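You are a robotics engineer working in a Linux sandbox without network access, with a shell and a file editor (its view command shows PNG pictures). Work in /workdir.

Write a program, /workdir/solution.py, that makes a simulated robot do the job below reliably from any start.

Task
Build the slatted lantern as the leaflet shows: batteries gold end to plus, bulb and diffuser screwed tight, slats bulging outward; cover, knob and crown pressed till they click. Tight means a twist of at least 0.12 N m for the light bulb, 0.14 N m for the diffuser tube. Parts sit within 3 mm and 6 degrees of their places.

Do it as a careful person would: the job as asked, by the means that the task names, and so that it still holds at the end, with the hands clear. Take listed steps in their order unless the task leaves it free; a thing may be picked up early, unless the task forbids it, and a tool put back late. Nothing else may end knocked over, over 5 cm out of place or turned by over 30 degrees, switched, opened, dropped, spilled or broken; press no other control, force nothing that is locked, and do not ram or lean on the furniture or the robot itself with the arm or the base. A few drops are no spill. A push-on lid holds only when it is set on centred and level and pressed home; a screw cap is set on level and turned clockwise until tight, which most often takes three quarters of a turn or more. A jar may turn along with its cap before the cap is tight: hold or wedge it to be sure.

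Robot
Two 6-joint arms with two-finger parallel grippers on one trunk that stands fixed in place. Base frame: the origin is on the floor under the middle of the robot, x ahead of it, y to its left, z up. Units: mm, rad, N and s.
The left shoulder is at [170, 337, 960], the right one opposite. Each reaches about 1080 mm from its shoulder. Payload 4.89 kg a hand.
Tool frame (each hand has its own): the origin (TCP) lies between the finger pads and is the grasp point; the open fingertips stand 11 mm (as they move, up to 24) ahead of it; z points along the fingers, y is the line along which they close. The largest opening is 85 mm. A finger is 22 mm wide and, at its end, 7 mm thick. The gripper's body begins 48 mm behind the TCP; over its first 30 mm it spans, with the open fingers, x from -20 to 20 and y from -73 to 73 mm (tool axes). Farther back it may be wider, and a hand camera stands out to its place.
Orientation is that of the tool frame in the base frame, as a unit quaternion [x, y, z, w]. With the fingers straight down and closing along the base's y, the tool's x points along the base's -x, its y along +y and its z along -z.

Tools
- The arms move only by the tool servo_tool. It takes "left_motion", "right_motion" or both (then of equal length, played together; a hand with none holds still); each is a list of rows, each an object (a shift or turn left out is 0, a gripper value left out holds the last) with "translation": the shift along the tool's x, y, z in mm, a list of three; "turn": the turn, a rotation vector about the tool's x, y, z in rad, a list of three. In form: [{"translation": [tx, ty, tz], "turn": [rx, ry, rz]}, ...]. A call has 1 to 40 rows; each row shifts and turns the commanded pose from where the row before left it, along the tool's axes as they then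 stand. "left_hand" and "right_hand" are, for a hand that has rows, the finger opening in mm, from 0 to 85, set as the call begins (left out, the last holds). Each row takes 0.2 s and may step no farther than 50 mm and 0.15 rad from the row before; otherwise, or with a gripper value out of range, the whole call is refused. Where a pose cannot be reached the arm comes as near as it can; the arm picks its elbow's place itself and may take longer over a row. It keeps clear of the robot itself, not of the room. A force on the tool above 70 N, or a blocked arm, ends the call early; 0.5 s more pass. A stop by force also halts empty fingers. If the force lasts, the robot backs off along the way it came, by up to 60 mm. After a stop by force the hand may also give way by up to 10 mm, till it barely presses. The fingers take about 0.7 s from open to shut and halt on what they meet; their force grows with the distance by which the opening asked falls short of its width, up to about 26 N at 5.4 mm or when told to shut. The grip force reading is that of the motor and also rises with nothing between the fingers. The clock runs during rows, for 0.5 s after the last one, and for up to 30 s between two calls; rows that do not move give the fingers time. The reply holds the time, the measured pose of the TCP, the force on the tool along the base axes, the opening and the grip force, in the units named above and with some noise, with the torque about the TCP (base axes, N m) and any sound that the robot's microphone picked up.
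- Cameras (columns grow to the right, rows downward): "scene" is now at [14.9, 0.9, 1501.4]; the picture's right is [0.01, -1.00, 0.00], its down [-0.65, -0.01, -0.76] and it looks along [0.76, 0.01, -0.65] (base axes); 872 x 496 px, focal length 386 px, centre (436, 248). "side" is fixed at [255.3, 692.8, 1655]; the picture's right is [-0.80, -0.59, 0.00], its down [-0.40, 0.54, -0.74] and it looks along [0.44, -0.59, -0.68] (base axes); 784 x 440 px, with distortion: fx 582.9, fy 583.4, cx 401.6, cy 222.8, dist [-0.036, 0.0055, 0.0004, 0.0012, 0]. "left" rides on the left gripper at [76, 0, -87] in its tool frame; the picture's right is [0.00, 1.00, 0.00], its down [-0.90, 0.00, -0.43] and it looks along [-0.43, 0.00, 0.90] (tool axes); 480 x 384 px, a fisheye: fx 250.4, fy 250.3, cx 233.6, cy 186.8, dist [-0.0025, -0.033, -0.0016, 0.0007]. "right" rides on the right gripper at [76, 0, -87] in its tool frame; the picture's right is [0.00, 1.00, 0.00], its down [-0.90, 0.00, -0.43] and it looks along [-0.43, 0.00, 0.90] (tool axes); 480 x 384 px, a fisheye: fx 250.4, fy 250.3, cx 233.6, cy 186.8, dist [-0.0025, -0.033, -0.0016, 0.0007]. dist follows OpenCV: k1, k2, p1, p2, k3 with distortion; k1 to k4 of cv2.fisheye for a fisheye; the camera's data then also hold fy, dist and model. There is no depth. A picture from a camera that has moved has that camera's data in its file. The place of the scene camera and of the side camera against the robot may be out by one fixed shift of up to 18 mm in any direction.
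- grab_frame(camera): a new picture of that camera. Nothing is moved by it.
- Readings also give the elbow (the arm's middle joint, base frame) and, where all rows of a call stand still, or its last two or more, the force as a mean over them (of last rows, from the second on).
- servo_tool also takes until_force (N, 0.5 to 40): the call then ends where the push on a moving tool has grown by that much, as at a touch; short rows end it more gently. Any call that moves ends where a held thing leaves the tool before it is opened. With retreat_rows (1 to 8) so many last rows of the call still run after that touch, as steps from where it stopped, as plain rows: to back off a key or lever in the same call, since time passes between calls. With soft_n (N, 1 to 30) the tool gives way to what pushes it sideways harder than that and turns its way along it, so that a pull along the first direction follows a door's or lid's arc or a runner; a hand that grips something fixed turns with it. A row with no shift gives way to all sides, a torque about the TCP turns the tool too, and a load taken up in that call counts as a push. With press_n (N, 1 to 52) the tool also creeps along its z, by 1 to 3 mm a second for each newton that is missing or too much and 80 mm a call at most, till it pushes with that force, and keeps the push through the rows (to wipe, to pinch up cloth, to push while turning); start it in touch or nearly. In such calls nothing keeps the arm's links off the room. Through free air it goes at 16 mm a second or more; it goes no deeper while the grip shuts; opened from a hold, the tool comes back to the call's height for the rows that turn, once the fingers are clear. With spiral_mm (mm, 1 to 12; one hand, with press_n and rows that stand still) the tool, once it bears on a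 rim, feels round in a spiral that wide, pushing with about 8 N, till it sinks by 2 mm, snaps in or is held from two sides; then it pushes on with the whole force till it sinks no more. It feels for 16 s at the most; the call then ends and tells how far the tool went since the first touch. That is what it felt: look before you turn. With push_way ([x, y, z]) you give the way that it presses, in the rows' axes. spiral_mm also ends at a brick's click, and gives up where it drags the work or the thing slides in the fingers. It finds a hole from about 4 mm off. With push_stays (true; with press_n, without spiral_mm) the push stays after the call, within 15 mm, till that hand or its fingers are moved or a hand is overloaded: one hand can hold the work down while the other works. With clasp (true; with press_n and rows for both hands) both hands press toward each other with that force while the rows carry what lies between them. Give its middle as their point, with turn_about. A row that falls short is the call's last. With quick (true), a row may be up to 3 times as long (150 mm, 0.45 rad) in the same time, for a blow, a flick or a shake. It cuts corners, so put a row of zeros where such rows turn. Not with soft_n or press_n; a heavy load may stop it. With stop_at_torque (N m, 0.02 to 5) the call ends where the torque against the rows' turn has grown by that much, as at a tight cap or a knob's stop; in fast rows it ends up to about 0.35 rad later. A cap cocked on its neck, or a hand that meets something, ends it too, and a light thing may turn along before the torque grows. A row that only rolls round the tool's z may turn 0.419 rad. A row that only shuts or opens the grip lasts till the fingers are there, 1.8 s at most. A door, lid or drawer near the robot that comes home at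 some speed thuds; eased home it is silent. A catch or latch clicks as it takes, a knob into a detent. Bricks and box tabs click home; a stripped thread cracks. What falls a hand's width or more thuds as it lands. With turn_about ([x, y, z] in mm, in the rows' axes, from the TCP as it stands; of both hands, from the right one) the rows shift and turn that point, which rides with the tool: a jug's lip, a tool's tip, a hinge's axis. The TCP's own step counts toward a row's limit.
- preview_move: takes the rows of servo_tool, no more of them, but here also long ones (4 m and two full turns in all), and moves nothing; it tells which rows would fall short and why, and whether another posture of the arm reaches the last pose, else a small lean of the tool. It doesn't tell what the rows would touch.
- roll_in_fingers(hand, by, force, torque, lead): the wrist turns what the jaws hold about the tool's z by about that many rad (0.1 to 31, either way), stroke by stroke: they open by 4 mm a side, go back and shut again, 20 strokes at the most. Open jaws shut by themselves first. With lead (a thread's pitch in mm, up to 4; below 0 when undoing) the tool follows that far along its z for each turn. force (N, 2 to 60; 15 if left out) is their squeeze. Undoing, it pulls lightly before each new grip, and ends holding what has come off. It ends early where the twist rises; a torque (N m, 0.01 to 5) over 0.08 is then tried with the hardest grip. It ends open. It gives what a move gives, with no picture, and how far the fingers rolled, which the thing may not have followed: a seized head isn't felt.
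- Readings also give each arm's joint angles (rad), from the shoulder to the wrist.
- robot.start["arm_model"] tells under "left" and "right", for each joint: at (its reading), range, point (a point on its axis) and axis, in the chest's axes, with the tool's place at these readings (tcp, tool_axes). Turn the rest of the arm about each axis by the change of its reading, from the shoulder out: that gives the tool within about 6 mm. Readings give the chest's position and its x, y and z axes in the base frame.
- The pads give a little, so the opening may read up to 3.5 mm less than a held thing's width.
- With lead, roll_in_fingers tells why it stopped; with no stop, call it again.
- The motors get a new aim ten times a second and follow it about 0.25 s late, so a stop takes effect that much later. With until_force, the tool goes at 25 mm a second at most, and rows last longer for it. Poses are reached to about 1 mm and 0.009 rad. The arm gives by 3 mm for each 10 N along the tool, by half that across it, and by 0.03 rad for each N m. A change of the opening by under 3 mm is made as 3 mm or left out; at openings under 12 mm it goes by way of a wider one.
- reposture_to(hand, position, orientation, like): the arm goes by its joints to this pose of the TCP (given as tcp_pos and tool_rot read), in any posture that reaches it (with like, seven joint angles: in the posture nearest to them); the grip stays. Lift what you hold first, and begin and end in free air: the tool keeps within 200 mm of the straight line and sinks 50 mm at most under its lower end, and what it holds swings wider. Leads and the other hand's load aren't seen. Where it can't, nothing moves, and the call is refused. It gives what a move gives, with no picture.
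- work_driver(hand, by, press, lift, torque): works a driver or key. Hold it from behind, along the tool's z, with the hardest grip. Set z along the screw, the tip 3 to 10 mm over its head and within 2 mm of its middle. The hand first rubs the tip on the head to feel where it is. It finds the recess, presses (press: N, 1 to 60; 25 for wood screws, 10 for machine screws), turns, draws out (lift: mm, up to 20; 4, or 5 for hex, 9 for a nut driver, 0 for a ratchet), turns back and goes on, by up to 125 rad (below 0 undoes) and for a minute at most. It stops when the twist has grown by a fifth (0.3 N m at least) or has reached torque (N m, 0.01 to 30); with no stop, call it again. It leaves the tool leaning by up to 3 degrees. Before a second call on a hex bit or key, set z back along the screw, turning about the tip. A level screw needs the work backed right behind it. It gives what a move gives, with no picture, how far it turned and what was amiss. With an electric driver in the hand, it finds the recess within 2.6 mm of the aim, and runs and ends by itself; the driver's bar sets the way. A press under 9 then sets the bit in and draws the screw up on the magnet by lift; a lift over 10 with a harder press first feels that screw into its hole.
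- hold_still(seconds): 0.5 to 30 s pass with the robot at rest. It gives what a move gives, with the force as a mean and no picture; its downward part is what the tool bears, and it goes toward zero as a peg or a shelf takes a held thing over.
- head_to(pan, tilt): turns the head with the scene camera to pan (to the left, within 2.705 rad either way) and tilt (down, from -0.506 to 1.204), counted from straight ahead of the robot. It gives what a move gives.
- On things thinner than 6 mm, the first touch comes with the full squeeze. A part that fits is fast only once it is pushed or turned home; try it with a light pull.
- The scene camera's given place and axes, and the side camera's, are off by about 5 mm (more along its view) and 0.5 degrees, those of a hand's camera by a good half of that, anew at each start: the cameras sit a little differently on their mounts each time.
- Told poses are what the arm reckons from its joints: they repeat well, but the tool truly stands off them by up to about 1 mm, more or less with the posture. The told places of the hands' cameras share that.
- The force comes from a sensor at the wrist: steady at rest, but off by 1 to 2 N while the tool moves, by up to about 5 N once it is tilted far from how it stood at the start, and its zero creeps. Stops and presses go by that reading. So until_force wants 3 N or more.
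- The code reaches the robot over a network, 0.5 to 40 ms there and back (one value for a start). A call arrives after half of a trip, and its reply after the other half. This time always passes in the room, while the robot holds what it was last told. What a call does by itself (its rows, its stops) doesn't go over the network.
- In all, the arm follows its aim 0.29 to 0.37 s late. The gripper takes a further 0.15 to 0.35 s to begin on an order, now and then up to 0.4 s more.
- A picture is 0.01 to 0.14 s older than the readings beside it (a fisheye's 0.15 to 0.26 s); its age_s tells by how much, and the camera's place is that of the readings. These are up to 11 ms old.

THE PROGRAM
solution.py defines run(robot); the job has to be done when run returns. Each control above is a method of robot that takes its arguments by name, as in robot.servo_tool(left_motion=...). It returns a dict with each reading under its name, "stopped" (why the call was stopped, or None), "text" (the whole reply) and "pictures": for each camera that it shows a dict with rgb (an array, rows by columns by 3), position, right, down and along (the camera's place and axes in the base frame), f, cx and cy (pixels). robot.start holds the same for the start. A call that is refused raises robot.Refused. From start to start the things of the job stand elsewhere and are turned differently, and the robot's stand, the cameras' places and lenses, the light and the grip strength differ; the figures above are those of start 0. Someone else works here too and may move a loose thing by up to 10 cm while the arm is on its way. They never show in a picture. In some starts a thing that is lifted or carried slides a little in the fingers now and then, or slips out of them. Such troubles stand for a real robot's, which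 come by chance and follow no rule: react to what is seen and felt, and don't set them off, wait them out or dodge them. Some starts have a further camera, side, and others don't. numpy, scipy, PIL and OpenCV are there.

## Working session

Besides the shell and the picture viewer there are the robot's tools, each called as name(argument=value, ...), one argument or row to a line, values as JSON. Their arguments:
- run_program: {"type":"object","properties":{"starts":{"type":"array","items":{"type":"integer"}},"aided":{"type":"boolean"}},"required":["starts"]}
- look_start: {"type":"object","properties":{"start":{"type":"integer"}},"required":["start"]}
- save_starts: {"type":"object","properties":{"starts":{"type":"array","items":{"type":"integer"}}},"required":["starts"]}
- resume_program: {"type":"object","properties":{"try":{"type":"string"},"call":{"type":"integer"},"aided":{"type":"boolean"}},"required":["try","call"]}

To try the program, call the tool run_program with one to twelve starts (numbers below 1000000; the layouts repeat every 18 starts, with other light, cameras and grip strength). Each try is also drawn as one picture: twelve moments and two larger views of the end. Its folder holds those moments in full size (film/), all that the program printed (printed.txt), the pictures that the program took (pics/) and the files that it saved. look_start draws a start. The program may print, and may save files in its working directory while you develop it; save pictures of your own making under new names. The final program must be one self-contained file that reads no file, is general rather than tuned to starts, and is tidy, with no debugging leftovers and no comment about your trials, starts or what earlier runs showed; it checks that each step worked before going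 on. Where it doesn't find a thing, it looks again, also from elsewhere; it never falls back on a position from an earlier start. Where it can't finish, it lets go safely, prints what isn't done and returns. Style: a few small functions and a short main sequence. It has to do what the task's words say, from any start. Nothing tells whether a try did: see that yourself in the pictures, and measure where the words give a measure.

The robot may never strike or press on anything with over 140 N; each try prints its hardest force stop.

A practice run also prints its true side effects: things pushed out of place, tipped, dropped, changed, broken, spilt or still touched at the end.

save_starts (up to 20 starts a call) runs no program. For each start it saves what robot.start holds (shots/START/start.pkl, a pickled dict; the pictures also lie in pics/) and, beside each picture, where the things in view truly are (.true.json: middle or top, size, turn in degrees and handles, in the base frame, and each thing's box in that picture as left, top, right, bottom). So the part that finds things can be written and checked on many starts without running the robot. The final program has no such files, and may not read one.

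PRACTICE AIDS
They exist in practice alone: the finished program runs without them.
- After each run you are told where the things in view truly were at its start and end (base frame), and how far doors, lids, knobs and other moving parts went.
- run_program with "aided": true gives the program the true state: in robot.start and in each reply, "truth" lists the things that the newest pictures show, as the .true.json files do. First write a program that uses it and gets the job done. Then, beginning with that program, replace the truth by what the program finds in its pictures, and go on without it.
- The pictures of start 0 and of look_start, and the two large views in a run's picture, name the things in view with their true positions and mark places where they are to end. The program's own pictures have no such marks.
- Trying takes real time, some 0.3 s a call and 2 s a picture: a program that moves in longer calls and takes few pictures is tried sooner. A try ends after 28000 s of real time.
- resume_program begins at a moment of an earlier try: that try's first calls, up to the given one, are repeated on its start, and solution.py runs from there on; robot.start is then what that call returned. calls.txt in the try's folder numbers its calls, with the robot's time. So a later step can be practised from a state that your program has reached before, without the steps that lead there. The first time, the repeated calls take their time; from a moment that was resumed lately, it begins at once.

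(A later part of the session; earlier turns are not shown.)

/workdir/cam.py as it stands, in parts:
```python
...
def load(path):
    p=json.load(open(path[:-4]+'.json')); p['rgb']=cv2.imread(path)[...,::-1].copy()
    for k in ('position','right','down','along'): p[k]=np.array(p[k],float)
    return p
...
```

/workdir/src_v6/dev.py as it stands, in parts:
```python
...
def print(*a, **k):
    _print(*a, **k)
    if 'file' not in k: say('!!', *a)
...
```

run_program(
  starts=[48,49,50,51,52,53,54,55,56,57,58,59],
)

```text
start 48: the program ran to its end; ended at 1571 s after 862 calls; force stops 0; side effects: none; picture: runs/024_start48/film.png
truly, at the start (base frame, mm): lantern base middle [841.0, 60.0, 773.0], turned -87.0 degrees; pale slat middle [875.0, 383.0, 816.0], turned 173.0 degrees; dark slat middle [860.0, 254.0, 816.0], turned 173.0 degrees; pale slat middle [870.0, 342.0, 816.0], turned 173.0 degrees; dark slat middle [855.0, 211.0, 816.0], turned 173.0 degrees; pale slat middle [865.0, 298.0, 816.0], turned 173.0 degrees; dark slat middle [776.0, 394.0, 816.0], turned 173.0 degrees; pale slat middle [766.0, 307.0, 816.0], turned 173.0 degrees; dark slat middle [771.0, 353.0, 816.0], turned 173.0 degrees; pale slat middle [756.0, 222.0, 816.0], turned 173.0 degrees; dark slat middle [761.0, 263.0, 816.0], turned 173.0 degrees; reflector ring middle [793.0, -130.0, 750.0], turned -90.0 degrees; lantern battery middle [779.0, -314.0, 751.0], turned -90.0 degrees; lantern battery middle [729.0, -314.0, 751.0], turned -90.0 degrees; battery cover middle [743.0, -236.0, 754.0], turned -173.0 degrees; dimmer knob middle [730.0, -130.0, 752.0], turned -90.0 degrees
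truly, at the end (base frame, mm): lantern base middle [763.0, 60.0, 773.0], turned -87.0 degrees; pale slat middle [742.0, 22.0, 831.0], turned -141.0 degrees; dark slat middle [767.0, 120.0, 832.0], turned 111.0 degrees; pale slat middle [738.0, 96.0, 831.0], turned 147.0 degrees; dark slat middle [841.0, 101.0, 831.0], turned 39.0 degrees; pale slat middle [814.0, 2.0, 831.0], turned -69.0 degrees; dark slat middle [728.0, 58.0, 831.0], turned -177.0 degrees; pale slat middle [806.0, 123.0, 832.0], turned 75.0 degrees; dark slat middle [775.0, 0.0, 831.0], turned -105.0 degrees; pale slat middle [855.0, 65.0, 831.0], turned 3.0 degrees; dark slat middle [844.0, 27.0, 831.0], turned -33.0 degrees; reflector ring middle [791.0, 61.0, 794.0], turned -91.0 degrees; lantern battery middle [690.0, 85.0, 768.0], turned -87.0 degrees; lantern battery middle [672.0, 84.0, 768.0], turned -86.0 degrees; battery cover middle [681.0, 84.0, 770.0], turned -87.0 degrees; dimmer knob middle [685.0, 6.0, 769.0], turned 3.0 degrees

start 49: the program ran to its end; ended at 1738 s after 926 calls; force stops 0; side effects: sl slat on the floor; picture: runs/024_start49/film.png
truly, at the start (base frame, mm): lantern base middle [898.0, -36.0, 773.0], turned -91.0 degrees; pale slat middle [896.0, 300.0, 816.0], turned -173.0 degrees; dark slat middle [911.0, 172.0, 816.0], turned -173.0 degrees; pale slat middle [901.0, 259.0, 816.0], turned -173.0 degrees; dark slat middle [917.0, 128.0, 816.0], turned -173.0 degrees; pale slat middle [906.0, 216.0, 816.0], turned -173.0 degrees; dark slat middle [796.0, 288.0, 816.0], turned -173.0 degrees; pale slat middle [807.0, 201.0, 816.0], turned -173.0 degrees; dark slat middle [801.0, 247.0, 816.0], turned -173.0 degrees; pale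 slat middle [817.0, 116.0, 816.0], turned -173.0 degrees; dark slat middle [812.0, 157.0, 816.0], turned -173.0 degrees; reflector ring middle [845.0, -224.0, 750.0], turned -90.0 degrees; lantern battery middle [830.0, -408.0, 751.0], turned -90.0 degrees; lantern battery middle [780.0, -408.0, 751.0], turned -90.0 degrees; battery cover middle [787.0, -311.0, 754.0], turned -90.0 degrees; dimmer knob middle [782.0, -223.0, 752.0], turned -90.0 degrees
truly, at the end (base frame, mm): lantern base middle [730.0, -31.0, 772.0], turned -97.0 degrees; pale slat middle [702.0, -65.0, 830.0], turned -150.0 degrees; dark slat middle [636.0, 164.0, 2.0], turned 163.0 degrees; pale slat middle [711.0, 9.0, 830.0], turned 138.0 degrees; dark slat middle [803.0, -77.0, 831.0], turned -43.0 degrees; pale slat middle [769.0, -96.0, 831.0], turned -79.0 degrees; dark slat middle [695.0, -27.0, 830.0], turned 173.0 degrees; pale slat middle [783.0, 23.0, 831.0], turned 65.0 degrees; dark slat middle [731.0, -91.0, 830.0], turned -115.0 degrees; pale slat middle [820.0, -42.0, 832.0], turned -7.0 degrees; dark slat middle [812.0, -3.0, 832.0], turned 29.0 degrees; reflector ring middle [758.0, -34.0, 793.0], turned -98.0 degrees; lantern battery middle [662.0, 6.0, 765.0], turned -97.0 degrees; lantern battery middle [645.0, 8.0, 765.0], turned -97.0 degrees; battery cover middle [653.0, 6.0, 768.0], turned -97.0 degrees; dimmer knob middle [644.0, -71.0, 766.0], turned -8.0 degrees

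start 50: the program ran to its end; ended at 1680 s after 908 calls; force stops 0; side effects: none; picture: runs/024_start50/film.png
truly, at the start (base frame, mm): lantern base middle [795.0, 40.0, 773.0], turned -90.0 degrees; pale slat middle [819.0, 397.0, 816.0], turned 177.0 degrees; dark slat middle [813.0, 267.0, 816.0], turned 177.0 degrees; pale slat middle [817.0, 355.0, 816.0], turned 177.0 degrees; dark slat middle [811.0, 223.0, 816.0], turned 177.0 degrees; pale slat middle [815.0, 311.0, 816.0], turned 177.0 degrees; dark slat middle [719.0, 401.0, 816.0], turned 177.0 degrees; pale slat middle [715.0, 313.0, 816.0], turned 177.0 degrees; dark slat middle [717.0, 360.0, 816.0], turned 177.0 degrees; pale slat middle [711.0, 228.0, 816.0], turned 177.0 degrees; dark slat middle [713.0, 269.0, 816.0], turned 177.0 degrees; reflector ring middle [743.0, -130.0, 750.0], turned -90.0 degrees; lantern battery middle [729.0, -314.0, 751.0], turned -90.0 degrees; lantern battery middle [679.0, -314.0, 751.0], turned -90.0 degrees; battery cover middle [704.0, -204.0, 754.0], turned 14.0 degrees; dimmer knob middle [680.0, -130.0, 752.0], turned -90.0 degrees
truly, at the end (base frame, mm): lantern base middle [778.0, 40.0, 773.0], turned -90.0 degrees; pale slat middle [755.0, 3.0, 831.0], turned -144.0 degrees; dark slat middle [856.0, 2.0, 832.0], turned -36.0 degrees; pale slat middle [755.0, 77.0, 831.0], turned 144.0 degrees; dark slat middle [857.0, 77.0, 831.0], turned 36.0 degrees; pale slat middle [824.0, 101.0, 832.0], turned 72.0 degrees; dark slat middle [743.0, 40.0, 831.0], turned -180.0 degrees; pale slat middle [826.0, -20.0, 831.0], turned -72.0 degrees; dark slat middle [786.0, -20.0, 831.0], turned -108.0 degrees; pale slat middle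 [869.0, 40.0, 831.0], turned 0.0 degrees; dark slat middle [785.0, 99.0, 832.0], turned 108.0 degrees; reflector ring middle [806.0, 40.0, 794.0], turned -91.0 degrees; lantern battery middle [706.0, 68.0, 768.0], turned -90.0 degrees; lantern battery middle [688.0, 68.0, 768.0], turned -89.0 degrees; battery cover middle [697.0, 67.0, 770.0], turned 90.0 degrees; dimmer knob middle [697.0, -11.0, 769.0], turned 1.0 degrees

start 51: the program ran to its end; ended at 1613 s after 889 calls; force stops 0; side effects: none; picture: runs/024_start51/film.png
truly, at the start (base frame, mm): lantern base middle [836.0, 51.0, 773.0], turned -91.0 degrees; pale slat middle [853.0, 398.0, 816.0], turned -178.0 degrees; dark slat middle [859.0, 268.0, 816.0], turned -178.0 degrees; pale slat middle [855.0, 356.0, 816.0], turned -178.0 degrees; dark slat middle [860.0, 224.0, 816.0], turned -178.0 degrees; pale slat middle [857.0, 312.0, 816.0], turned -178.0 degrees; dark slat middle [754.0, 394.0, 816.0], turned -178.0 degrees; pale slat middle [757.0, 306.0, 816.0], turned -178.0 degrees; dark slat middle [755.0, 352.0, 816.0], turned -178.0 degrees; pale slat middle [760.0, 220.0, 816.0], turned -178.0 degrees; dark slat middle [759.0, 262.0, 816.0], turned -178.0 degrees; reflector ring middle [790.0, -133.0, 750.0], turned -90.0 degrees; lantern battery middle [775.0, -317.0, 751.0], turned -90.0 degrees; lantern battery middle [725.0, -317.0, 751.0], turned -90.0 degrees; battery cover middle [728.0, -242.0, 754.0], turned -90.0 degrees; dimmer knob middle [727.0, -133.0, 752.0], turned -90.0 degrees
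truly, at the end (base frame, mm): lantern base middle [768.0, 51.0, 773.0], turned -90.0 degrees; pale slat middle [745.0, 14.0, 831.0], turned -144.0 degrees; dark slat middle [776.0, 111.0, 831.0], turned 108.0 degrees; pale slat middle [745.0, 88.0, 831.0], turned 144.0 degrees; dark slat middle [847.0, 88.0, 831.0], turned 36.0 degrees; pale slat middle [815.0, -9.0, 831.0], turned -72.0 degrees; dark slat middle [733.0, 53.0, 832.0], turned 180.0 degrees; pale slat middle [814.0, 111.0, 832.0], turned 72.0 degrees; dark slat middle [776.0, -9.0, 831.0], turned -108.0 degrees; pale slat middle [859.0, 51.0, 831.0], turned 0.0 degrees; dark slat middle [847.0, 14.0, 831.0], turned -36.0 degrees; reflector ring middle [796.0, 51.0, 794.0], turned -90.0 degrees; lantern battery middle [696.0, 80.0, 768.0], turned -90.0 degrees; lantern battery middle [678.0, 80.0, 768.0], turned -89.0 degrees; battery cover middle [687.0, 79.0, 770.0], turned -90.0 degrees; dimmer knob middle [687.0, 1.0, 769.0], turned 7.0 degrees
fit_cap: the knob is not where it was seen

start 52: the program ran to its end; ended at 1640 s after 864 calls; force stops 0; side effects: none; picture: runs/024_start52/film.png
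truly, at the start (base frame, mm): lantern base middle [815.0, 55.0, 773.0], turned -95.0 degrees; pale slat middle [853.0, 391.0, 816.0], turned -176.0 degrees; dark slat middle [861.0, 262.0, 816.0], turned -176.0 degrees; pale slat middle [856.0, 349.0, 816.0], turned -176.0 degrees; dark slat middle [864.0, 218.0, 816.0], turned -176.0 degrees; pale slat middle [858.0, 305.0, 816.0], turned -176.0 degrees; dark slat middle [753.0, 384.0, 816.0], turned -176.0 degrees; pale slat middle [759.0, 297.0, 816.0], turned -176.0 degrees; dark slat middle [756.0, 343.0, 816.0], turned -176.0 degrees; pale slat middle [764.0, 211.0, 816.0], turned -176.0 degrees; dark slat middle [761.0, 253.0, 816.0], turned -176.0 degrees; reflector ring middle [797.0, -126.0, 750.0], turned -89.0 degrees; lantern battery middle [784.0, -310.0, 751.0], turned -89.0 degrees; lantern battery middle [734.0, -311.0, 751.0], turned -89.0 degrees; battery cover middle [742.0, -226.0, 754.0], turned 135.0 degrees; dimmer knob middle [734.0, -126.0, 752.0], turned -89.0 degrees
truly, at the end (base frame, mm): lantern base middle [769.0, 51.0, 773.0], turned -91.0 degrees; pale slat middle [745.0, 15.0, 831.0], turned -145.0 degrees; dark slat middle [776.0, 111.0, 832.0], turned 107.0 degrees; pale slat middle [747.0, 89.0, 831.0], turned 143.0 degrees; dark slat middle [848.0, 87.0, 831.0], turned 35.0 degrees; pale slat middle [815.0, -10.0, 831.0], turned -73.0 degrees; dark slat middle [734.0, 52.0, 831.0], turned 179.0 degrees; pale slat middle [817.0, 111.0, 831.0], turned 71.0 degrees; dark slat middle [776.0, -8.0, 831.0], turned -109.0 degrees; pale slat middle [860.0, 48.0, 832.0], turned -1.0 degrees; dark slat middle [846.0, 12.0, 832.0], turned -37.0 degrees; reflector ring middle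 [797.0, 51.0, 794.0], turned -89.0 degrees; lantern battery middle [697.0, 81.0, 768.0], turned -91.0 degrees; lantern battery middle [679.0, 82.0, 768.0], turned -91.0 degrees; battery cover middle [688.0, 81.0, 770.0], turned 89.0 degrees; dimmer knob middle [687.0, 3.0, 769.0], turned -1.0 degrees

start 53: the program ran to its end; ended at 1631 s after 888 calls; force stops 0; side effects: none; picture: runs/024_start53/film.png
truly, at the start (base frame, mm): lantern base middle [834.0, 53.0, 773.0], turned -86.0 degrees; pale slat middle [855.0, 399.0, 816.0], turned -177.0 degrees; dark slat middle [861.0, 270.0, 816.0], turned -177.0 degrees; pale slat middle [857.0, 358.0, 816.0], turned -177.0 degrees; dark slat middle [864.0, 226.0, 816.0], turned -177.0 degrees; pale slat middle [859.0, 314.0, 816.0], turned -177.0 degrees; dark slat middle [755.0, 394.0, 816.0], turned -177.0 degrees; pale slat middle [759.0, 306.0, 816.0], turned -177.0 degrees; dark slat middle [757.0, 353.0, 816.0], turned -177.0 degrees; pale slat middle [764.0, 221.0, 816.0], turned -177.0 degrees; dark slat middle [762.0, 262.0, 816.0], turned -177.0 degrees; reflector ring middle [793.0, -130.0, 750.0], turned -90.0 degrees; lantern battery middle [779.0, -314.0, 751.0], turned -90.0 degrees; lantern battery middle [729.0, -314.0, 751.0], turned -90.0 degrees; battery cover middle [756.0, -237.0, 754.0], turned -99.0 degrees; dimmer knob middle [730.0, -130.0, 752.0], turned -90.0 degrees
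truly, at the end (base frame, mm): lantern base middle [769.0, 54.0, 773.0], turned -88.0 degrees; pale slat middle [748.0, 16.0, 831.0], turned -141.0 degrees; dark slat middle [774.0, 115.0, 831.0], turned 111.0 degrees; pale slat middle [744.0, 90.0, 831.0], turned 147.0 degrees; dark slat middle [845.0, 96.0, 832.0], turned 38.0 degrees; pale slat middle [819.0, -3.0, 831.0], turned -69.0 degrees; dark slat middle [734.0, 53.0, 831.0], turned -177.0 degrees; pale slat middle [813.0, 116.0, 831.0], turned 75.0 degrees; dark slat middle [780.0, -5.0, 831.0], turned -105.0 degrees; pale slat middle [859.0, 58.0, 831.0], turned 2.0 degrees; dark slat middle [848.0, 19.0, 832.0], turned -34.0 degrees; reflector ring middle [796.0, 56.0, 794.0], turned -90.0 degrees; lantern battery middle [695.0, 80.0, 768.0], turned -88.0 degrees; lantern battery middle [678.0, 79.0, 768.0], turned -88.0 degrees; battery cover middle [687.0, 79.0, 770.0], turned -87.0 degrees; dimmer knob middle [690.0, 1.0, 769.0], turned 3.0 degrees

start 54: the program ran to its end; ended at 1566 s after 858 calls; force stops 0; side effects: none; picture: runs/024_start54/film.png
truly, at the start (base frame, mm): lantern base middle [834.0, 59.0, 773.0], turned -91.0 degrees; pale slat middle [860.0, 382.0, 816.0], turned 180.0 degrees; dark slat middle [860.0, 253.0, 816.0], turned 180.0 degrees; pale slat middle [860.0, 341.0, 816.0], turned 180.0 degrees; dark slat middle [860.0, 209.0, 816.0], turned 180.0 degrees; pale slat middle [860.0, 297.0, 816.0], turned 180.0 degrees; dark slat middle [760.0, 383.0, 816.0], turned 180.0 degrees; pale slat middle [760.0, 295.0, 816.0], turned 180.0 degrees; dark slat middle [760.0, 341.0, 816.0], turned 180.0 degrees; pale slat middle [760.0, 209.0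, 816.0], turned 180.0 degrees; dark slat middle [760.0, 251.0, 816.0], turned 180.0 degrees; reflector ring middle [797.0, -131.0, 750.0], turned -89.0 degrees; lantern battery middle [784.0, -315.0, 751.0], turned -89.0 degrees; lantern battery middle [734.0, -316.0, 751.0], turned -89.0 degrees; battery cover middle [739.0, -219.0, 754.0], turned -89.0 degrees; dimmer knob middle [734.0, -132.0, 752.0], turned -89.0 degrees
truly, at the end (base frame, mm): lantern base middle [766.0, 56.0, 773.0], turned -90.0 degrees; pale slat middle [743.0, 19.0, 831.0], turned -143.0 degrees; dark slat middle [774.0, 116.0, 831.0], turned 108.0 degrees; pale slat middle [742.0, 93.0, 831.0], turned 144.0 degrees; dark slat middle [845.0, 94.0, 831.0], turned 37.0 degrees; pale slat middle [814.0, -4.0, 831.0], turned -72.0 degrees; dark slat middle [731.0, 56.0, 831.0], turned -180.0 degrees; pale slat middle [813.0, 116.0, 831.0], turned 72.0 degrees; dark slat middle [775.0, -4.0, 831.0], turned -108.0 degrees; pale slat middle [857.0, 57.0, 831.0], turned 0.0 degrees; dark slat middle [845.0, 20.0, 831.0], turned -36.0 degrees; reflector ring middle [794.0, 56.0, 794.0], turned -89.0 degrees; lantern battery middle [694.0, 84.0, 768.0], turned -90.0 degrees; lantern battery middle [676.0, 84.0, 768.0], turned -89.0 degrees; battery cover middle [685.0, 84.0, 770.0], turned -89.0 degrees; dimmer knob middle [685.0, 6.0, 769.0], turned -82.0 degrees
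fit_cap: the knob is not where it was seen

start 55: the program ran to its end; ended at 1677 s after 924 calls; force stops 0; side effects: none; picture: runs/024_start55/film.png
truly, at the start (base frame, mm): lantern base middle [730.0, -42.0, 773.0], turned -94.0 degrees; pale slat middle [779.0, 277.0, 816.0], turned 180.0 degrees; dark slat middle [779.0, 147.0, 816.0], turned -180.0 degrees; pale slat middle [779.0, 235.0, 816.0], turned -180.0 degrees; dark slat middle [779.0, 103.0, 816.0], turned -180.0 degrees; pale slat middle [779.0, 191.0, 816.0], turned -180.0 degrees; dark slat middle [679.0, 277.0, 816.0], turned 180.0 degrees; pale slat middle [679.0, 189.0, 816.0], turned 180.0 degrees; dark slat middle [679.0, 235.0, 816.0], turned -180.0 degrees; pale slat middle [679.0, 103.0, 816.0], turned -180.0 degrees; dark slat middle [679.0, 145.0, 816.0], turned 180.0 degrees; reflector ring middle [693.0, -230.0, 750.0], turned -90.0 degrees; lantern battery middle [679.0, -414.0, 751.0], turned -90.0 degrees; lantern battery middle [629.0, -414.0, 751.0], turned -90.0 degrees; battery cover middle [674.0, -304.0, 754.0], turned 38.0 degrees; dimmer knob middle [630.0, -230.0, 752.0], turned -90.0 degrees
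truly, at the end (base frame, mm): lantern base middle [728.0, -40.0, 773.0], turned -93.0 degrees; pale slat middle [703.0, -76.0, 831.0], turned -146.0 degrees; dark slat middle [805.0, -81.0, 831.0], turned -39.0 degrees; pale slat middle [706.0, -2.0, 831.0], turned 141.0 degrees; dark slat middle [808.0, -7.0, 831.0], turned 34.0 degrees; pale slat middle [778.0, 17.0, 831.0], turned 69.0 degrees; dark slat middle [693.0, -41.0, 832.0], turned 177.0 degrees; pale slat middle [771.0, -103.0, 832.0], turned -75.0 degrees; dark slat middle [733.0, -101.0, 831.0], turned -110.0 degrees; pale slat middle [819.0, -44.0, 831.0], turned -3.0 degrees; dark slat middle [739.0, 19.0, 831.0], turned 105.0 degrees; reflector ring middle [755.0, -41.0, 794.0], turned -90.0 degrees; lantern battery middle [657.0, -8.0, 768.0], turned -93.0 degrees; lantern battery middle [639.0, -8.0, 768.0], turned -93.0 degrees; battery cover middle [648.0, -9.0, 770.0], turned 87.0 degrees; dimmer knob middle [644.0, -87.0, 769.0], turned -2.0 degrees
fit_crown: the crown slipped out of the fingers

start 56: the program ran to its end; ended at 1501 s after 815 calls; force stops 0; side effects: none; picture: runs/024_start56/film.png
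truly, at the start (base frame, mm): lantern base middle [746.0, -5.0, 773.0], turned -87.0 degrees; pale slat middle [771.0, 317.0, 816.0], turned 175.0 degrees; dark slat middle [759.0, 188.0, 816.0], turned 175.0 degrees; pale slat middle [767.0, 276.0, 816.0], turned 175.0 degrees; dark slat middle [755.0, 144.0, 816.0], turned 175.0 degrees; pale slat middle [763.0, 232.0, 816.0], turned 175.0 degrees; dark slat middle [672.0, 326.0, 816.0], turned 175.0 degrees; pale slat middle [664.0, 238.0, 816.0], turned 175.0 degrees; dark slat middle [668.0, 285.0, 816.0], turned 175.0 degrees; pale slat middle [656.0, 153.0, 816.0], turned 175.0 degrees; dark slat middle [660.0, 195.0, 816.0], turned 175.0 degrees; reflector ring middle [693.0, -180.0, 750.0], turned -90.0 degrees; lantern battery middle [679.0, -364.0, 751.0], turned -90.0 degrees; lantern battery middle [629.0, -364.0, 751.0], turned -90.0 degrees; battery cover middle [624.0, -246.0, 754.0], turned -88.0 degrees; dimmer knob middle [630.0, -180.0, 752.0], turned -90.0 degrees
truly, at the end (base frame, mm): lantern base middle [747.0, -5.0, 773.0], turned -87.0 degrees; pale slat middle [726.0, -43.0, 831.0], turned -141.0 degrees; dark slat middle [828.0, -38.0, 831.0], turned -34.0 degrees; pale slat middle [722.0, 31.0, 831.0], turned 147.0 degrees; dark slat middle [824.0, 36.0, 831.0], turned 38.0 degrees; pale slat middle [791.0, 57.0, 831.0], turned 75.0 degrees; dark slat middle [712.0, -7.0, 831.0], turned -177.0 degrees; pale slat middle [797.0, -62.0, 831.0], turned -69.0 degrees; dark slat middle [758.0, -64.0, 831.0], turned -105.0 degrees; pale slat middle [838.0, 0.0, 831.0], turned 3.0 degrees; dark slat middle [753.0, 55.0, 831.0], turned 110.0 degrees; reflector ring middle [775.0,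 -3.0, 794.0], turned -90.0 degrees; lantern battery middle [673.0, 20.0, 768.0], turned -87.0 degrees; lantern battery middle [656.0, 19.0, 768.0], turned -87.0 degrees; battery cover middle [665.0, 19.0, 770.0], turned -87.0 degrees; dimmer knob middle [668.0, -59.0, 769.0], turned -86.0 degrees

start 57: the program ran to its end; ended at 1588 s after 846 calls; force stops 0; side effects: none; picture: runs/024_start57/film.png
truly, at the start (base frame, mm): lantern base middle [891.0, 52.0, 773.0], turned -93.0 degrees; pale slat middle [923.0, 373.0, 816.0], turned 178.0 degrees; dark slat middle [918.0, 244.0, 816.0], turned 178.0 degrees; pale slat middle [922.0, 332.0, 816.0], turned 178.0 degrees; dark slat middle [916.0, 200.0, 816.0], turned 178.0 degrees; pale slat middle [920.0, 288.0, 816.0], turned 178.0 degrees; dark slat middle [824.0, 378.0, 816.0], turned 178.0 degrees; pale slat middle [820.0, 290.0, 816.0], turned 178.0 degrees; dark slat middle [822.0, 336.0, 816.0], turned 178.0 degrees; pale slat middle [816.0, 204.0, 816.0], turned 178.0 degrees; dark slat middle [818.0, 246.0, 816.0], turned 178.0 degrees; reflector ring middle [843.0, -130.0, 750.0], turned -90.0 degrees; lantern battery middle [829.0, -314.0, 751.0], turned -90.0 degrees; lantern battery middle [779.0, -314.0, 751.0], turned -90.0 degrees; battery cover middle [830.0, -205.0, 754.0], turned 87.0 degrees; dimmer knob middle [780.0, -130.0, 752.0], turned -90.0 degrees
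truly, at the end (base frame, mm): lantern base middle [772.0, 51.0, 772.0], turned -90.0 degrees; pale slat middle [748.0, 14.0, 830.0], turned -144.0 degrees; dark slat middle [780.0, 111.0, 831.0], turned 108.0 degrees; pale slat middle [748.0, 88.0, 830.0], turned 144.0 degrees; dark slat middle [850.0, 88.0, 831.0], turned 36.0 degrees; pale slat middle [818.0, -9.0, 831.0], turned -72.0 degrees; dark slat middle [736.0, 51.0, 830.0], turned 180.0 degrees; pale slat middle [819.0, 111.0, 831.0], turned 72.0 degrees; dark slat middle [779.0, -8.0, 831.0], turned -108.0 degrees; pale slat middle [862.0, 51.0, 832.0], turned 0.0 degrees; dark slat middle [850.0, 13.0, 831.0], turned -36.0 degrees; reflector ring middle [799.0, 51.0, 793.0], turned -91.0 degrees; lantern battery middle [700.0, 80.0, 766.0], turned -90.0 degrees; lantern battery middle [682.0, 80.0, 766.0], turned -90.0 degrees; battery cover middle [691.0, 79.0, 768.0], turned 90.0 degrees; dimmer knob middle [691.0, 1.0, 767.0], turned 0.0 degrees

start 58: the program ran to its end; ended at 1557 s after 931 calls; force stops 0; side effects: none; picture: runs/024_start58/film.png
truly, at the start (base frame, mm): lantern base middle [844.0, 10.0, 773.0], turned -86.0 degrees; pale slat middle [879.0, 327.0, 816.0], turned 180.0 degrees; dark slat middle [879.0, 197.0, 816.0], turned -180.0 degrees; pale slat middle [879.0, 285.0, 816.0], turned -180.0 degrees; dark slat middle [879.0, 153.0, 816.0], turned -180.0 degrees; pale slat middle [879.0, 241.0, 816.0], turned -180.0 degrees; dark slat middle [779.0, 327.0, 816.0], turned 180.0 degrees; pale slat middle [779.0, 239.0, 816.0], turned 180.0 degrees; dark slat middle [779.0, 285.0, 816.0], turned -180.0 degrees; pale slat middle [779.0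, 153.0, 816.0], turned -180.0 degrees; dark slat middle [779.0, 195.0, 816.0], turned 180.0 degrees; reflector ring middle [795.0, -188.0, 750.0], turned -90.0 degrees; lantern battery middle [782.0, -372.0, 751.0], turned -90.0 degrees; lantern battery middle [732.0, -372.0, 751.0], turned -90.0 degrees; battery cover middle [772.0, -278.0, 754.0], turned 146.0 degrees; dimmer knob middle [732.0, -188.0, 752.0], turned -90.0 degrees
truly, at the end (base frame, mm): lantern base middle [760.0, 12.0, 773.0], turned -90.0 degrees; pale slat middle [879.0, 327.0, 816.0], turned 180.0 degrees; dark slat middle [879.0, 197.0, 816.0], turned -180.0 degrees; pale slat middle [879.0, 285.0, 816.0], turned -180.0 degrees; dark slat middle [879.0, 153.0, 816.0], turned -180.0 degrees; pale slat middle [879.0, 241.0, 816.0], turned -180.0 degrees; dark slat middle [779.0, 327.0, 816.0], turned 180.0 degrees; pale slat middle [779.0, 239.0, 816.0], turned 180.0 degrees; dark slat middle [779.0, 285.0, 816.0], turned -180.0 degrees; pale slat middle [779.0, 153.0, 816.0], turned -180.0 degrees; dark slat middle [779.0, 195.0, 816.0], turned 180.0 degrees; reflector ring middle [789.0, 12.0, 794.0], turned -89.0 degrees; lantern battery middle [689.0, 41.0, 768.0], turned -90.0 degrees; lantern battery middle [671.0, 41.0, 768.0], turned -90.0 degrees; battery cover middle [679.0, 40.0, 770.0], turned 90.0 degrees; dimmer knob middle [680.0, -38.0, 769.0], turned 0.0 degrees
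fit_tube: the tube slipped out of the fingers
fit_tube: the tube is not to be seen
fit_tube: the tube is not to be seen
fit_tube: the tube is not to be seen
fit_tube: the tube is not to be seen
fit_tube: the tube is not to be seen
fit_tube: the tube is not to be seen
fit_tube: the tube is not to be seen
fit_tube: the tube is not to be seen
fit_tube: the tube is not to be seen
Not done: fit_tube did not work. Missing: ['tube', 'crown', 'slat']

start 59: the program ran to its end; ended at 1600 s after 903 calls; force stops 0; side effects: none; picture: runs/024_start59/film.png
truly, at the start (base frame, mm): lantern base middle [784.0, -6.0, 773.0], turned 90.0 degrees; pale slat middle [836.0, 327.0, 816.0], turned -175.0 degrees; dark slat middle [848.0, 198.0, 816.0], turned -175.0 degrees; pale slat middle [840.0, 286.0, 816.0], turned -175.0 degrees; dark slat middle [852.0, 155.0, 816.0], turned -175.0 degrees; pale slat middle [844.0, 242.0, 816.0], turned -175.0 degrees; dark slat middle [737.0, 318.0, 816.0], turned -175.0 degrees; pale slat middle [744.0, 231.0, 816.0], turned -175.0 degrees; dark slat middle [740.0, 277.0, 816.0], turned -175.0 degrees; pale slat middle [752.0, 146.0, 816.0], turned -175.0 degrees; dark slat middle [748.0, 187.0, 816.0], turned -175.0 degrees; reflector ring middle [793.0, -180.0, 750.0], turned -90.0 degrees; lantern battery middle [779.0, -364.0, 751.0], turned -90.0 degrees; lantern battery middle [729.0, -364.0, 751.0], turned -90.0 degrees; battery cover middle [735.0, -268.0, 754.0], turned -90.0 degrees; dimmer knob middle [730.0, -180.0, 752.0], turned -90.0 degrees
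truly, at the end (base frame, mm): lantern base middle [760.0, -3.0, 773.0], turned 95.0 degrees; pale slat middle [669.0, -11.0, 831.0], turned -175.0 degrees; dark slat middle [756.0, -64.0, 831.0], turned -67.0 degrees; pale slat middle [718.0, -67.0, 831.0], turned -103.0 degrees; dark slat middle [746.0, 55.0, 831.0], turned 77.0 degrees; pale slat middle [707.0, 52.0, 831.0], turned 113.0 degrees; dark slat middle [684.0, -47.0, 831.0], turned -139.0 degrees; pale slat middle [786.0, -38.0, 831.0], turned -31.0 degrees; dark slat middle [678.0, 27.0, 831.0], turned 149.0 degrees; pale slat middle [779.0, 35.0, 831.0], turned 41.0 degrees; dark slat middle [794.0, 0.0, 831.0], turned 5.0 degrees; reflector ring middle [732.0, -6.0, 794.0], turned -91.0 degrees; lantern battery middle [852.0, -24.0, 768.0], turned 95.0 degrees; lantern battery middle [834.0, -26.0, 768.0], turned 95.0 degrees; battery cover middle [843.0, -24.0, 770.0], turned -85.0 degrees; dimmer knob middle [836.0, 53.0, 769.0], turned 5.0 degrees
fit_ring: the ring is not where it was seen
```

```bash
cd /workdir; md5sum solution.py; ls runs/024_start49 runs/024_start49/film; ls runs/024_start49/pics | wc -l; ls runs/024_start49/pics | tail -5; head -5 runs/024_start49/calls.txt | cut -c1-250; grep -n -i "thud" runs/024_start49/calls.txt | head
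```

```text
6cbfb1e168e6dc7cf20cbc836f1efb70  solution.py
runs/024_start49:
calls.txt
film
film.png
pics
printed.txt
solution.py

runs/024_start49/film:
00_0s.png
01_56s.png
02_97s.png
03_164s.png
04_260s.png
05_364s.png
06_559s.png
07_784s.png
08_992s.png
09_1225s.png
10_1437s.png
11_1738s.png
200
953_right.png
965_right.json
965_right.png
972_right.json
972_right.png
1 1.7 s servo_tool
2 3.7 s servo_tool
3 3.8 s grab_frame
4 5.7 s servo_tool
5 5.7 s grab_frame
```

View /workdir/runs/024_start49/film.png

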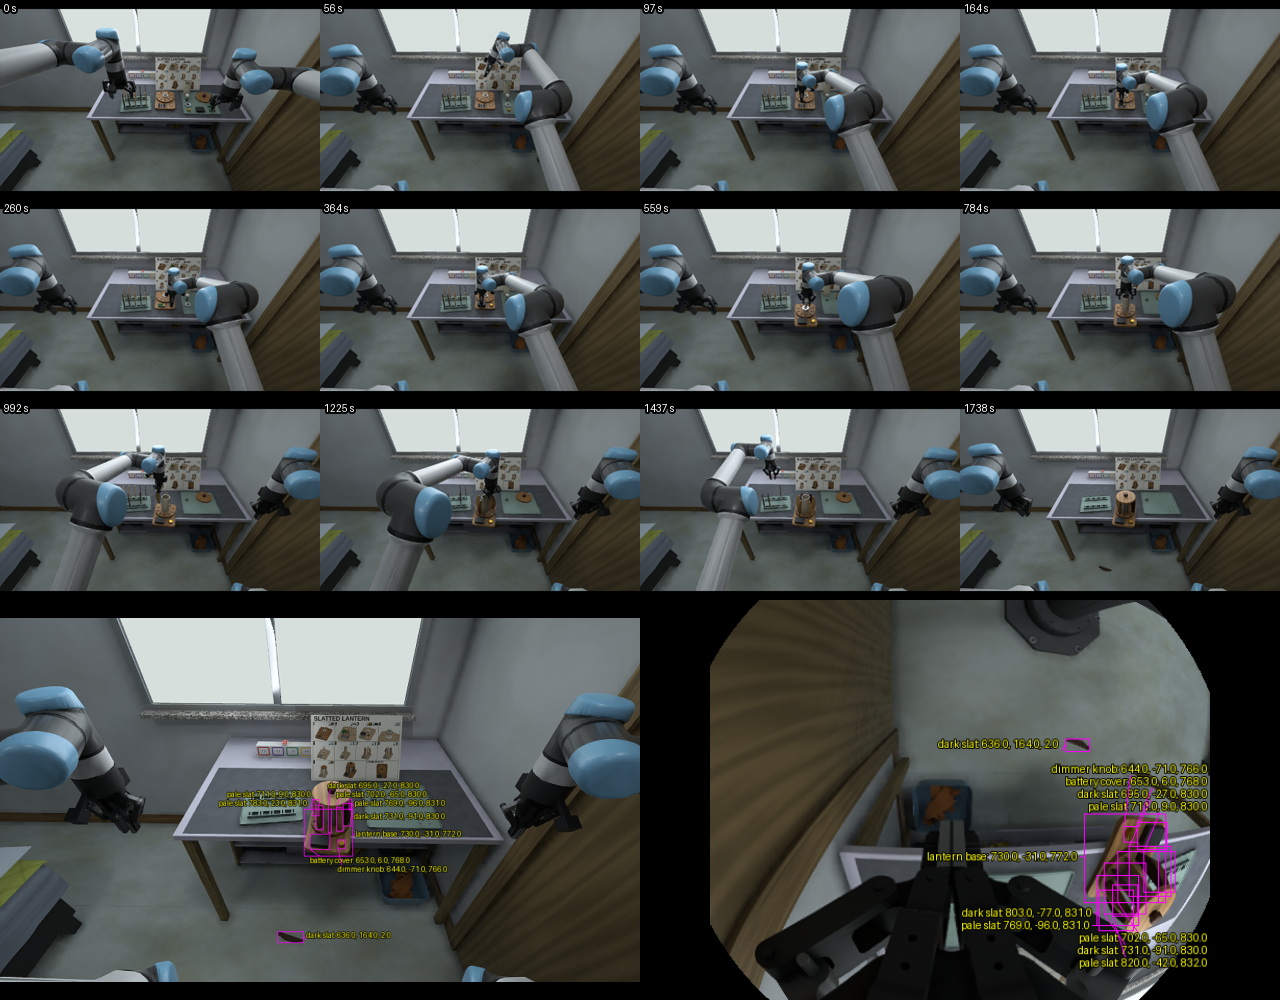

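View /workdir/runs/024_start58/film.png

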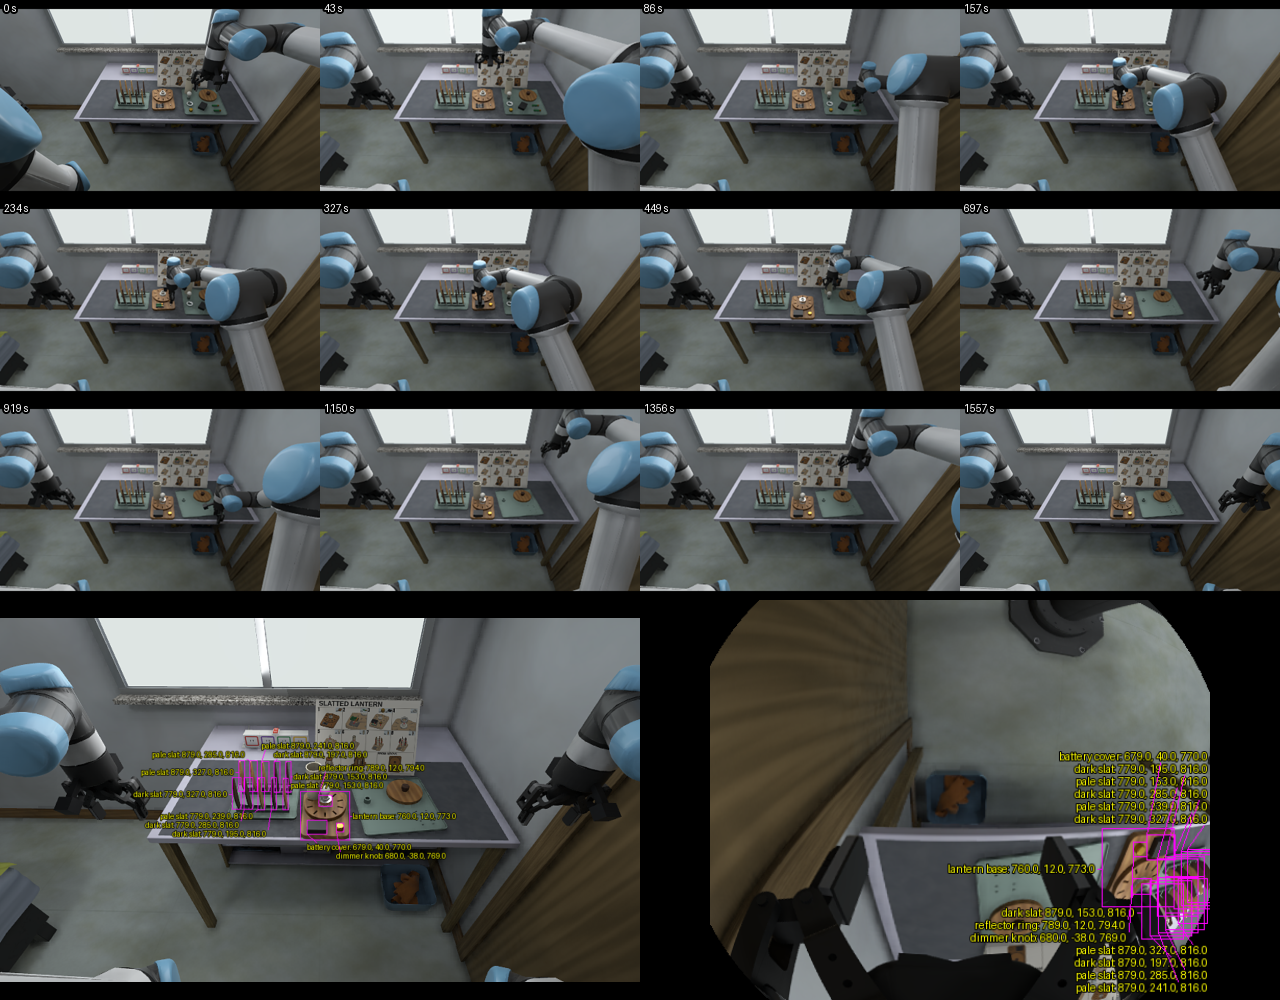

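```bash
cd /workdir && ls runs/024_start49/pics/*.png | sed 's/.*\///' | tail -22 | tr '\n' ' '; echo; ls runs/024_start58/pics/*.png | sed 's/.*\///' | sed -n 48,72p | tr '\n' ' '; cat runs/024_start49/pics/972_right.json | head -c 600; echo; tail -5 runs/024_start49/calls.txt
```

```text
767_left.png 775_left.png 782_left.png 789_left.png 810_left.png 817_left.png 824_left.png 831_left.png 850_left.png 857_left.png 868_left.png 875_left.png 895_left.png 902_left.png 913_left.png 920_left.png 941_right.png 943_right.png 945_right.png 953_right.png 965_right.png 972_right.png 
307_right.png 319_right.png 326_right.png 361_right.png 368_right.png 385_right.png 387_right.png 389_right.png 391_right.png 394_right.png 396_right.png 399_right.png 406_right.png 411_right.png 414_right.png 418_right.png 425_right.png 428_right.png 430_right.png 432_right.png 434_right.png 436_right.png 439_right.png 441_right.png 443_right.png {"position": [683.6, -34.6, 1057.0], "right": [-0.0296, 0.9995, 0.006], "down": [0.9006, 0.024, 0.434], "along": [0.4336, 0.0182, -0.9009], "f": 250.4, "cx": 233.6, "cy": 186.8, "fy": 250.3, "dist": [-0.0025, -0.033, -0.0016, 0.0007], "model": "fisheye", "age_s": 0.199}
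922 1729.0 s servo_tool
923 1730.2 s servo_tool
924 1733.9 s servo_tool
925 1735.0 s servo_tool
926 1738.1 s servo_tool
```

```bash
cd /workdir && python3 - <<'E'
import cv2,numpy as np
def sheet(run,names,out,cols):
    ims=[cv2.imread(f'runs/{run}/pics/{n}.png') for n in names]
    for im,n in zip(ims,names): cv2.putText(im,n,(5,20),0,.6,(0,255,255),1)
    cv2.imwrite(out,np.vstack([np.hstack(ims[i:i+cols]) for i in range(0,len(ims),cols)]))
sheet('024_start49','789_left 831_left 875_left 920_left 943_right 945_right'.split(),'v.png',3)
sheet('024_start58','368_right 387_right 389_right 391_right 394_right 396_right'.split(),'v2.png',3)
E
```

```text
(no output)
```

View /workdir/v.png

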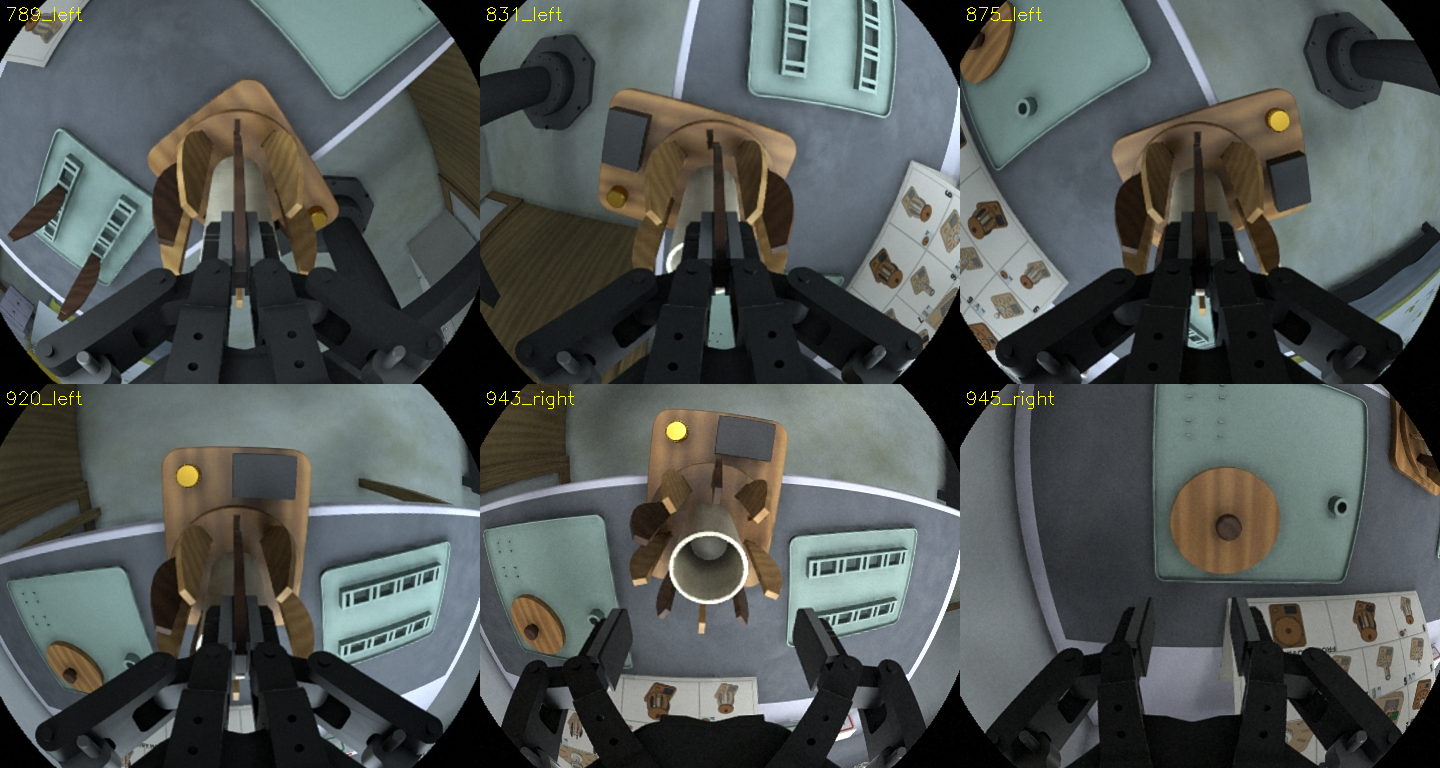

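View /workdir/v2.png

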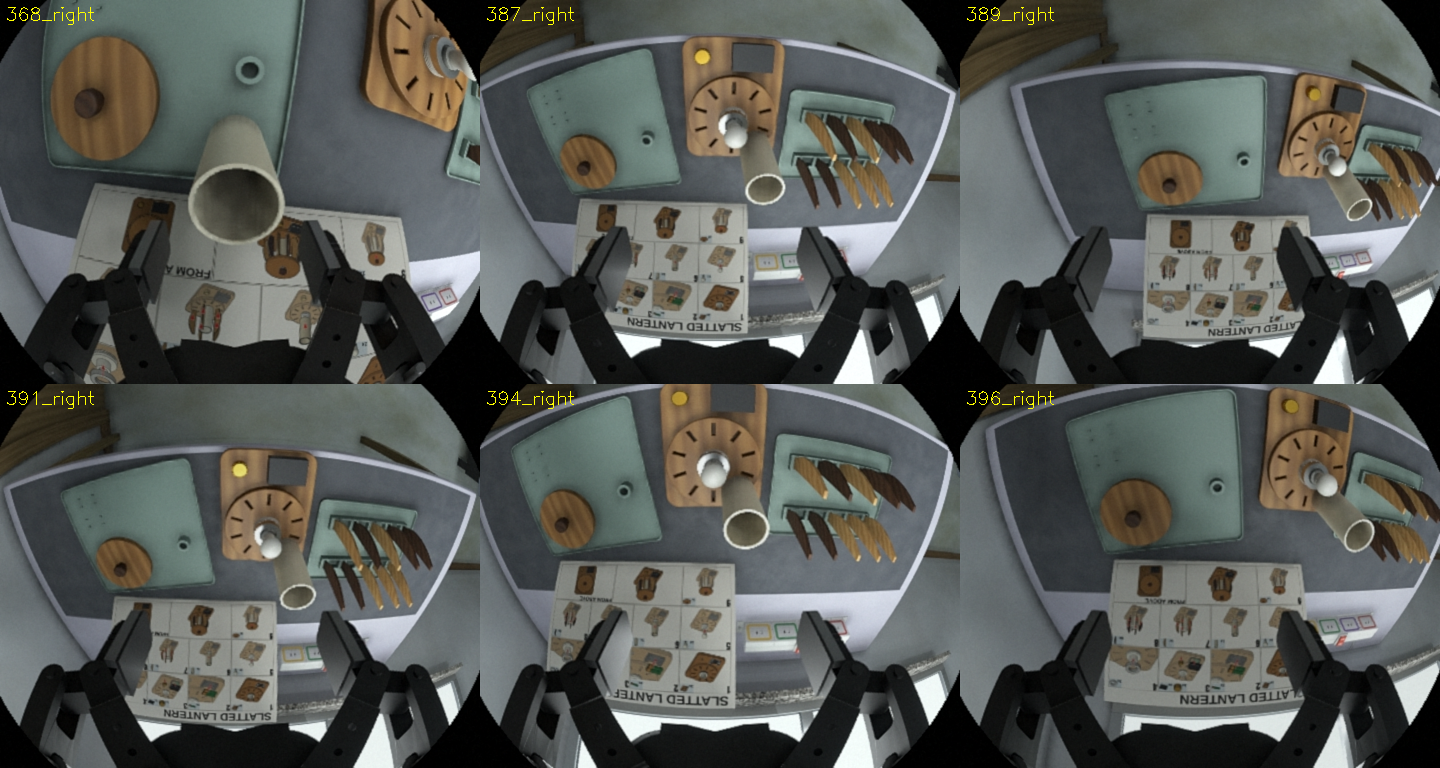

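```bash
cd /workdir && python3 - <<'E'
import cv2,numpy as np,json
names='810_left 817_left 824_left 831_left 782_left 789_left 868_left 875_left'.split()
ims=[cv2.resize(cv2.imread(f'runs/024_start49/pics/{n}.png')[90:330,175:295],None,fx=3,fy=3,interpolation=cv2.INTER_CUBIC) for n in names]
for im,n in zip(ims,names): cv2.putText(im,n,(5,20),0,.6,(0,255,255),1); print(n,json.load(open(f'runs/024_start49/pics/{n}.json'))['position'])
cv2.imwrite('v.png',cv2.resize(np.vstack([np.hstack(ims[:4]),np.hstack(ims[4:])]),None,fx=.85,fy=.85))
E
grep -n grab_frame runs/024_start49/calls.txt | tail -24 | cut -d: -f2 | tr '\n' ';'; echo; awk '$1>=735 && $1<=835{printf "%s:%s%s ",$1,$2,($4=="grab_frame"?"P":"")}' runs/024_start49/calls.txt
```

```text
810_left [847.2, 213.6, 1050.9]
817_left [845.4, 165.9, 1010.5]
824_left [735.4, 94.1, 1033.8]
831_left [741.8, 94.3, 1033.8]
782_left [848.5, -121.0, 1030.4]
789_left [849.2, -121.1, 1031.3]
868_left [708.5, -149.2, 1034.8]
875_left [707.1, -150.7, 1034.5]
675 1293.7 s grab_frame;681 1299.8 s grab_frame;709 1355.7 s grab_frame;716 1363.5 s grab_frame;723 1387.2 s grab_frame;730 1394.6 s grab_frame;750 1436.9 s grab_frame;757 1444.6 s grab_frame;764 1460.0 s grab_frame;771 1467.5 s grab_frame;790 1503.9 s grab_frame;797 1511.6 s grab_frame;807 1534.8 s grab_frame;814 1542.2 s grab_frame;834 1583.6 s grab_frame;841 1591.1 s grab_frame;851 1610.7 s grab_frame;858 1618.2 s grab_frame;879 1662.7 s grab_frame;881 1664.4 s grab_frame;883 1668.0 s grab_frame;891 1677.6 s grab_frame;902 1697.5 s grab_frame;909 1704.9 s grab_frame;
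735:1401.1 736:1409.8 737:1413.5 738:1414.4 739:1415.7 740:1417.0 741:1418.2 742:1419.5 743:1420.8 744:1425.1 745:1428.3 746:1429.8 747:1431.3 748:1432.1 749:1436.8 750:1436.9P 751:1438.2 752:1439.5 753:1440.8 754:1442.0 755:1443.3 756:1444.6 757:1444.6P 758:1446.1 759:1447.3 760:1450.0 761:1451.3 762:1453.2 763:1460.0 764:1460.0P 765:1461.0 766:1462.3 767:1463.6 768:1464.9 769:1466.2 770:1467.4 771:1467.5P 772:1468.9 773:1470.2 774:1471.5 775:1472.7 776:1474.0 777:1482.0 778:1482.9 779:1484.2 780:1485.5 781:1486.8 782:1488.0 783:1489.3 784:1493.6 785:1496.7 786:1498.0 787:1499.5 788:1500.4 789:1503.9 790:1503.9P 791:1505.2 792:1506.5 793:1507.8 794:1509.1 795:1510.3 796:1511.6 797:1511.6P 798:1513.1 799:1514.4 800:1515.7 801:1516.9 802:1519.6 803:1520.9 804:1522.8 805:1531.7 806:1534.8 807:1534.8P 808:1535.8 809:1537.1 810:1538.4 811:1539.6 812:1540.9 813:1542.2 814:1542.2P 815:1543.6 816:1544.9 817:1546.2 818:1547.5 819:1548.8 820:1557.4 821:1561.7 822:1562.6 823:1563.9 824:1565.1 825:1566.4 826:1567.7 827:1569.0 828:1573.3 829:1576.7 830:1577.9 831:1579.4 832:1580.3 833:1583.6 834:1583.6P 835:1584.7 
```

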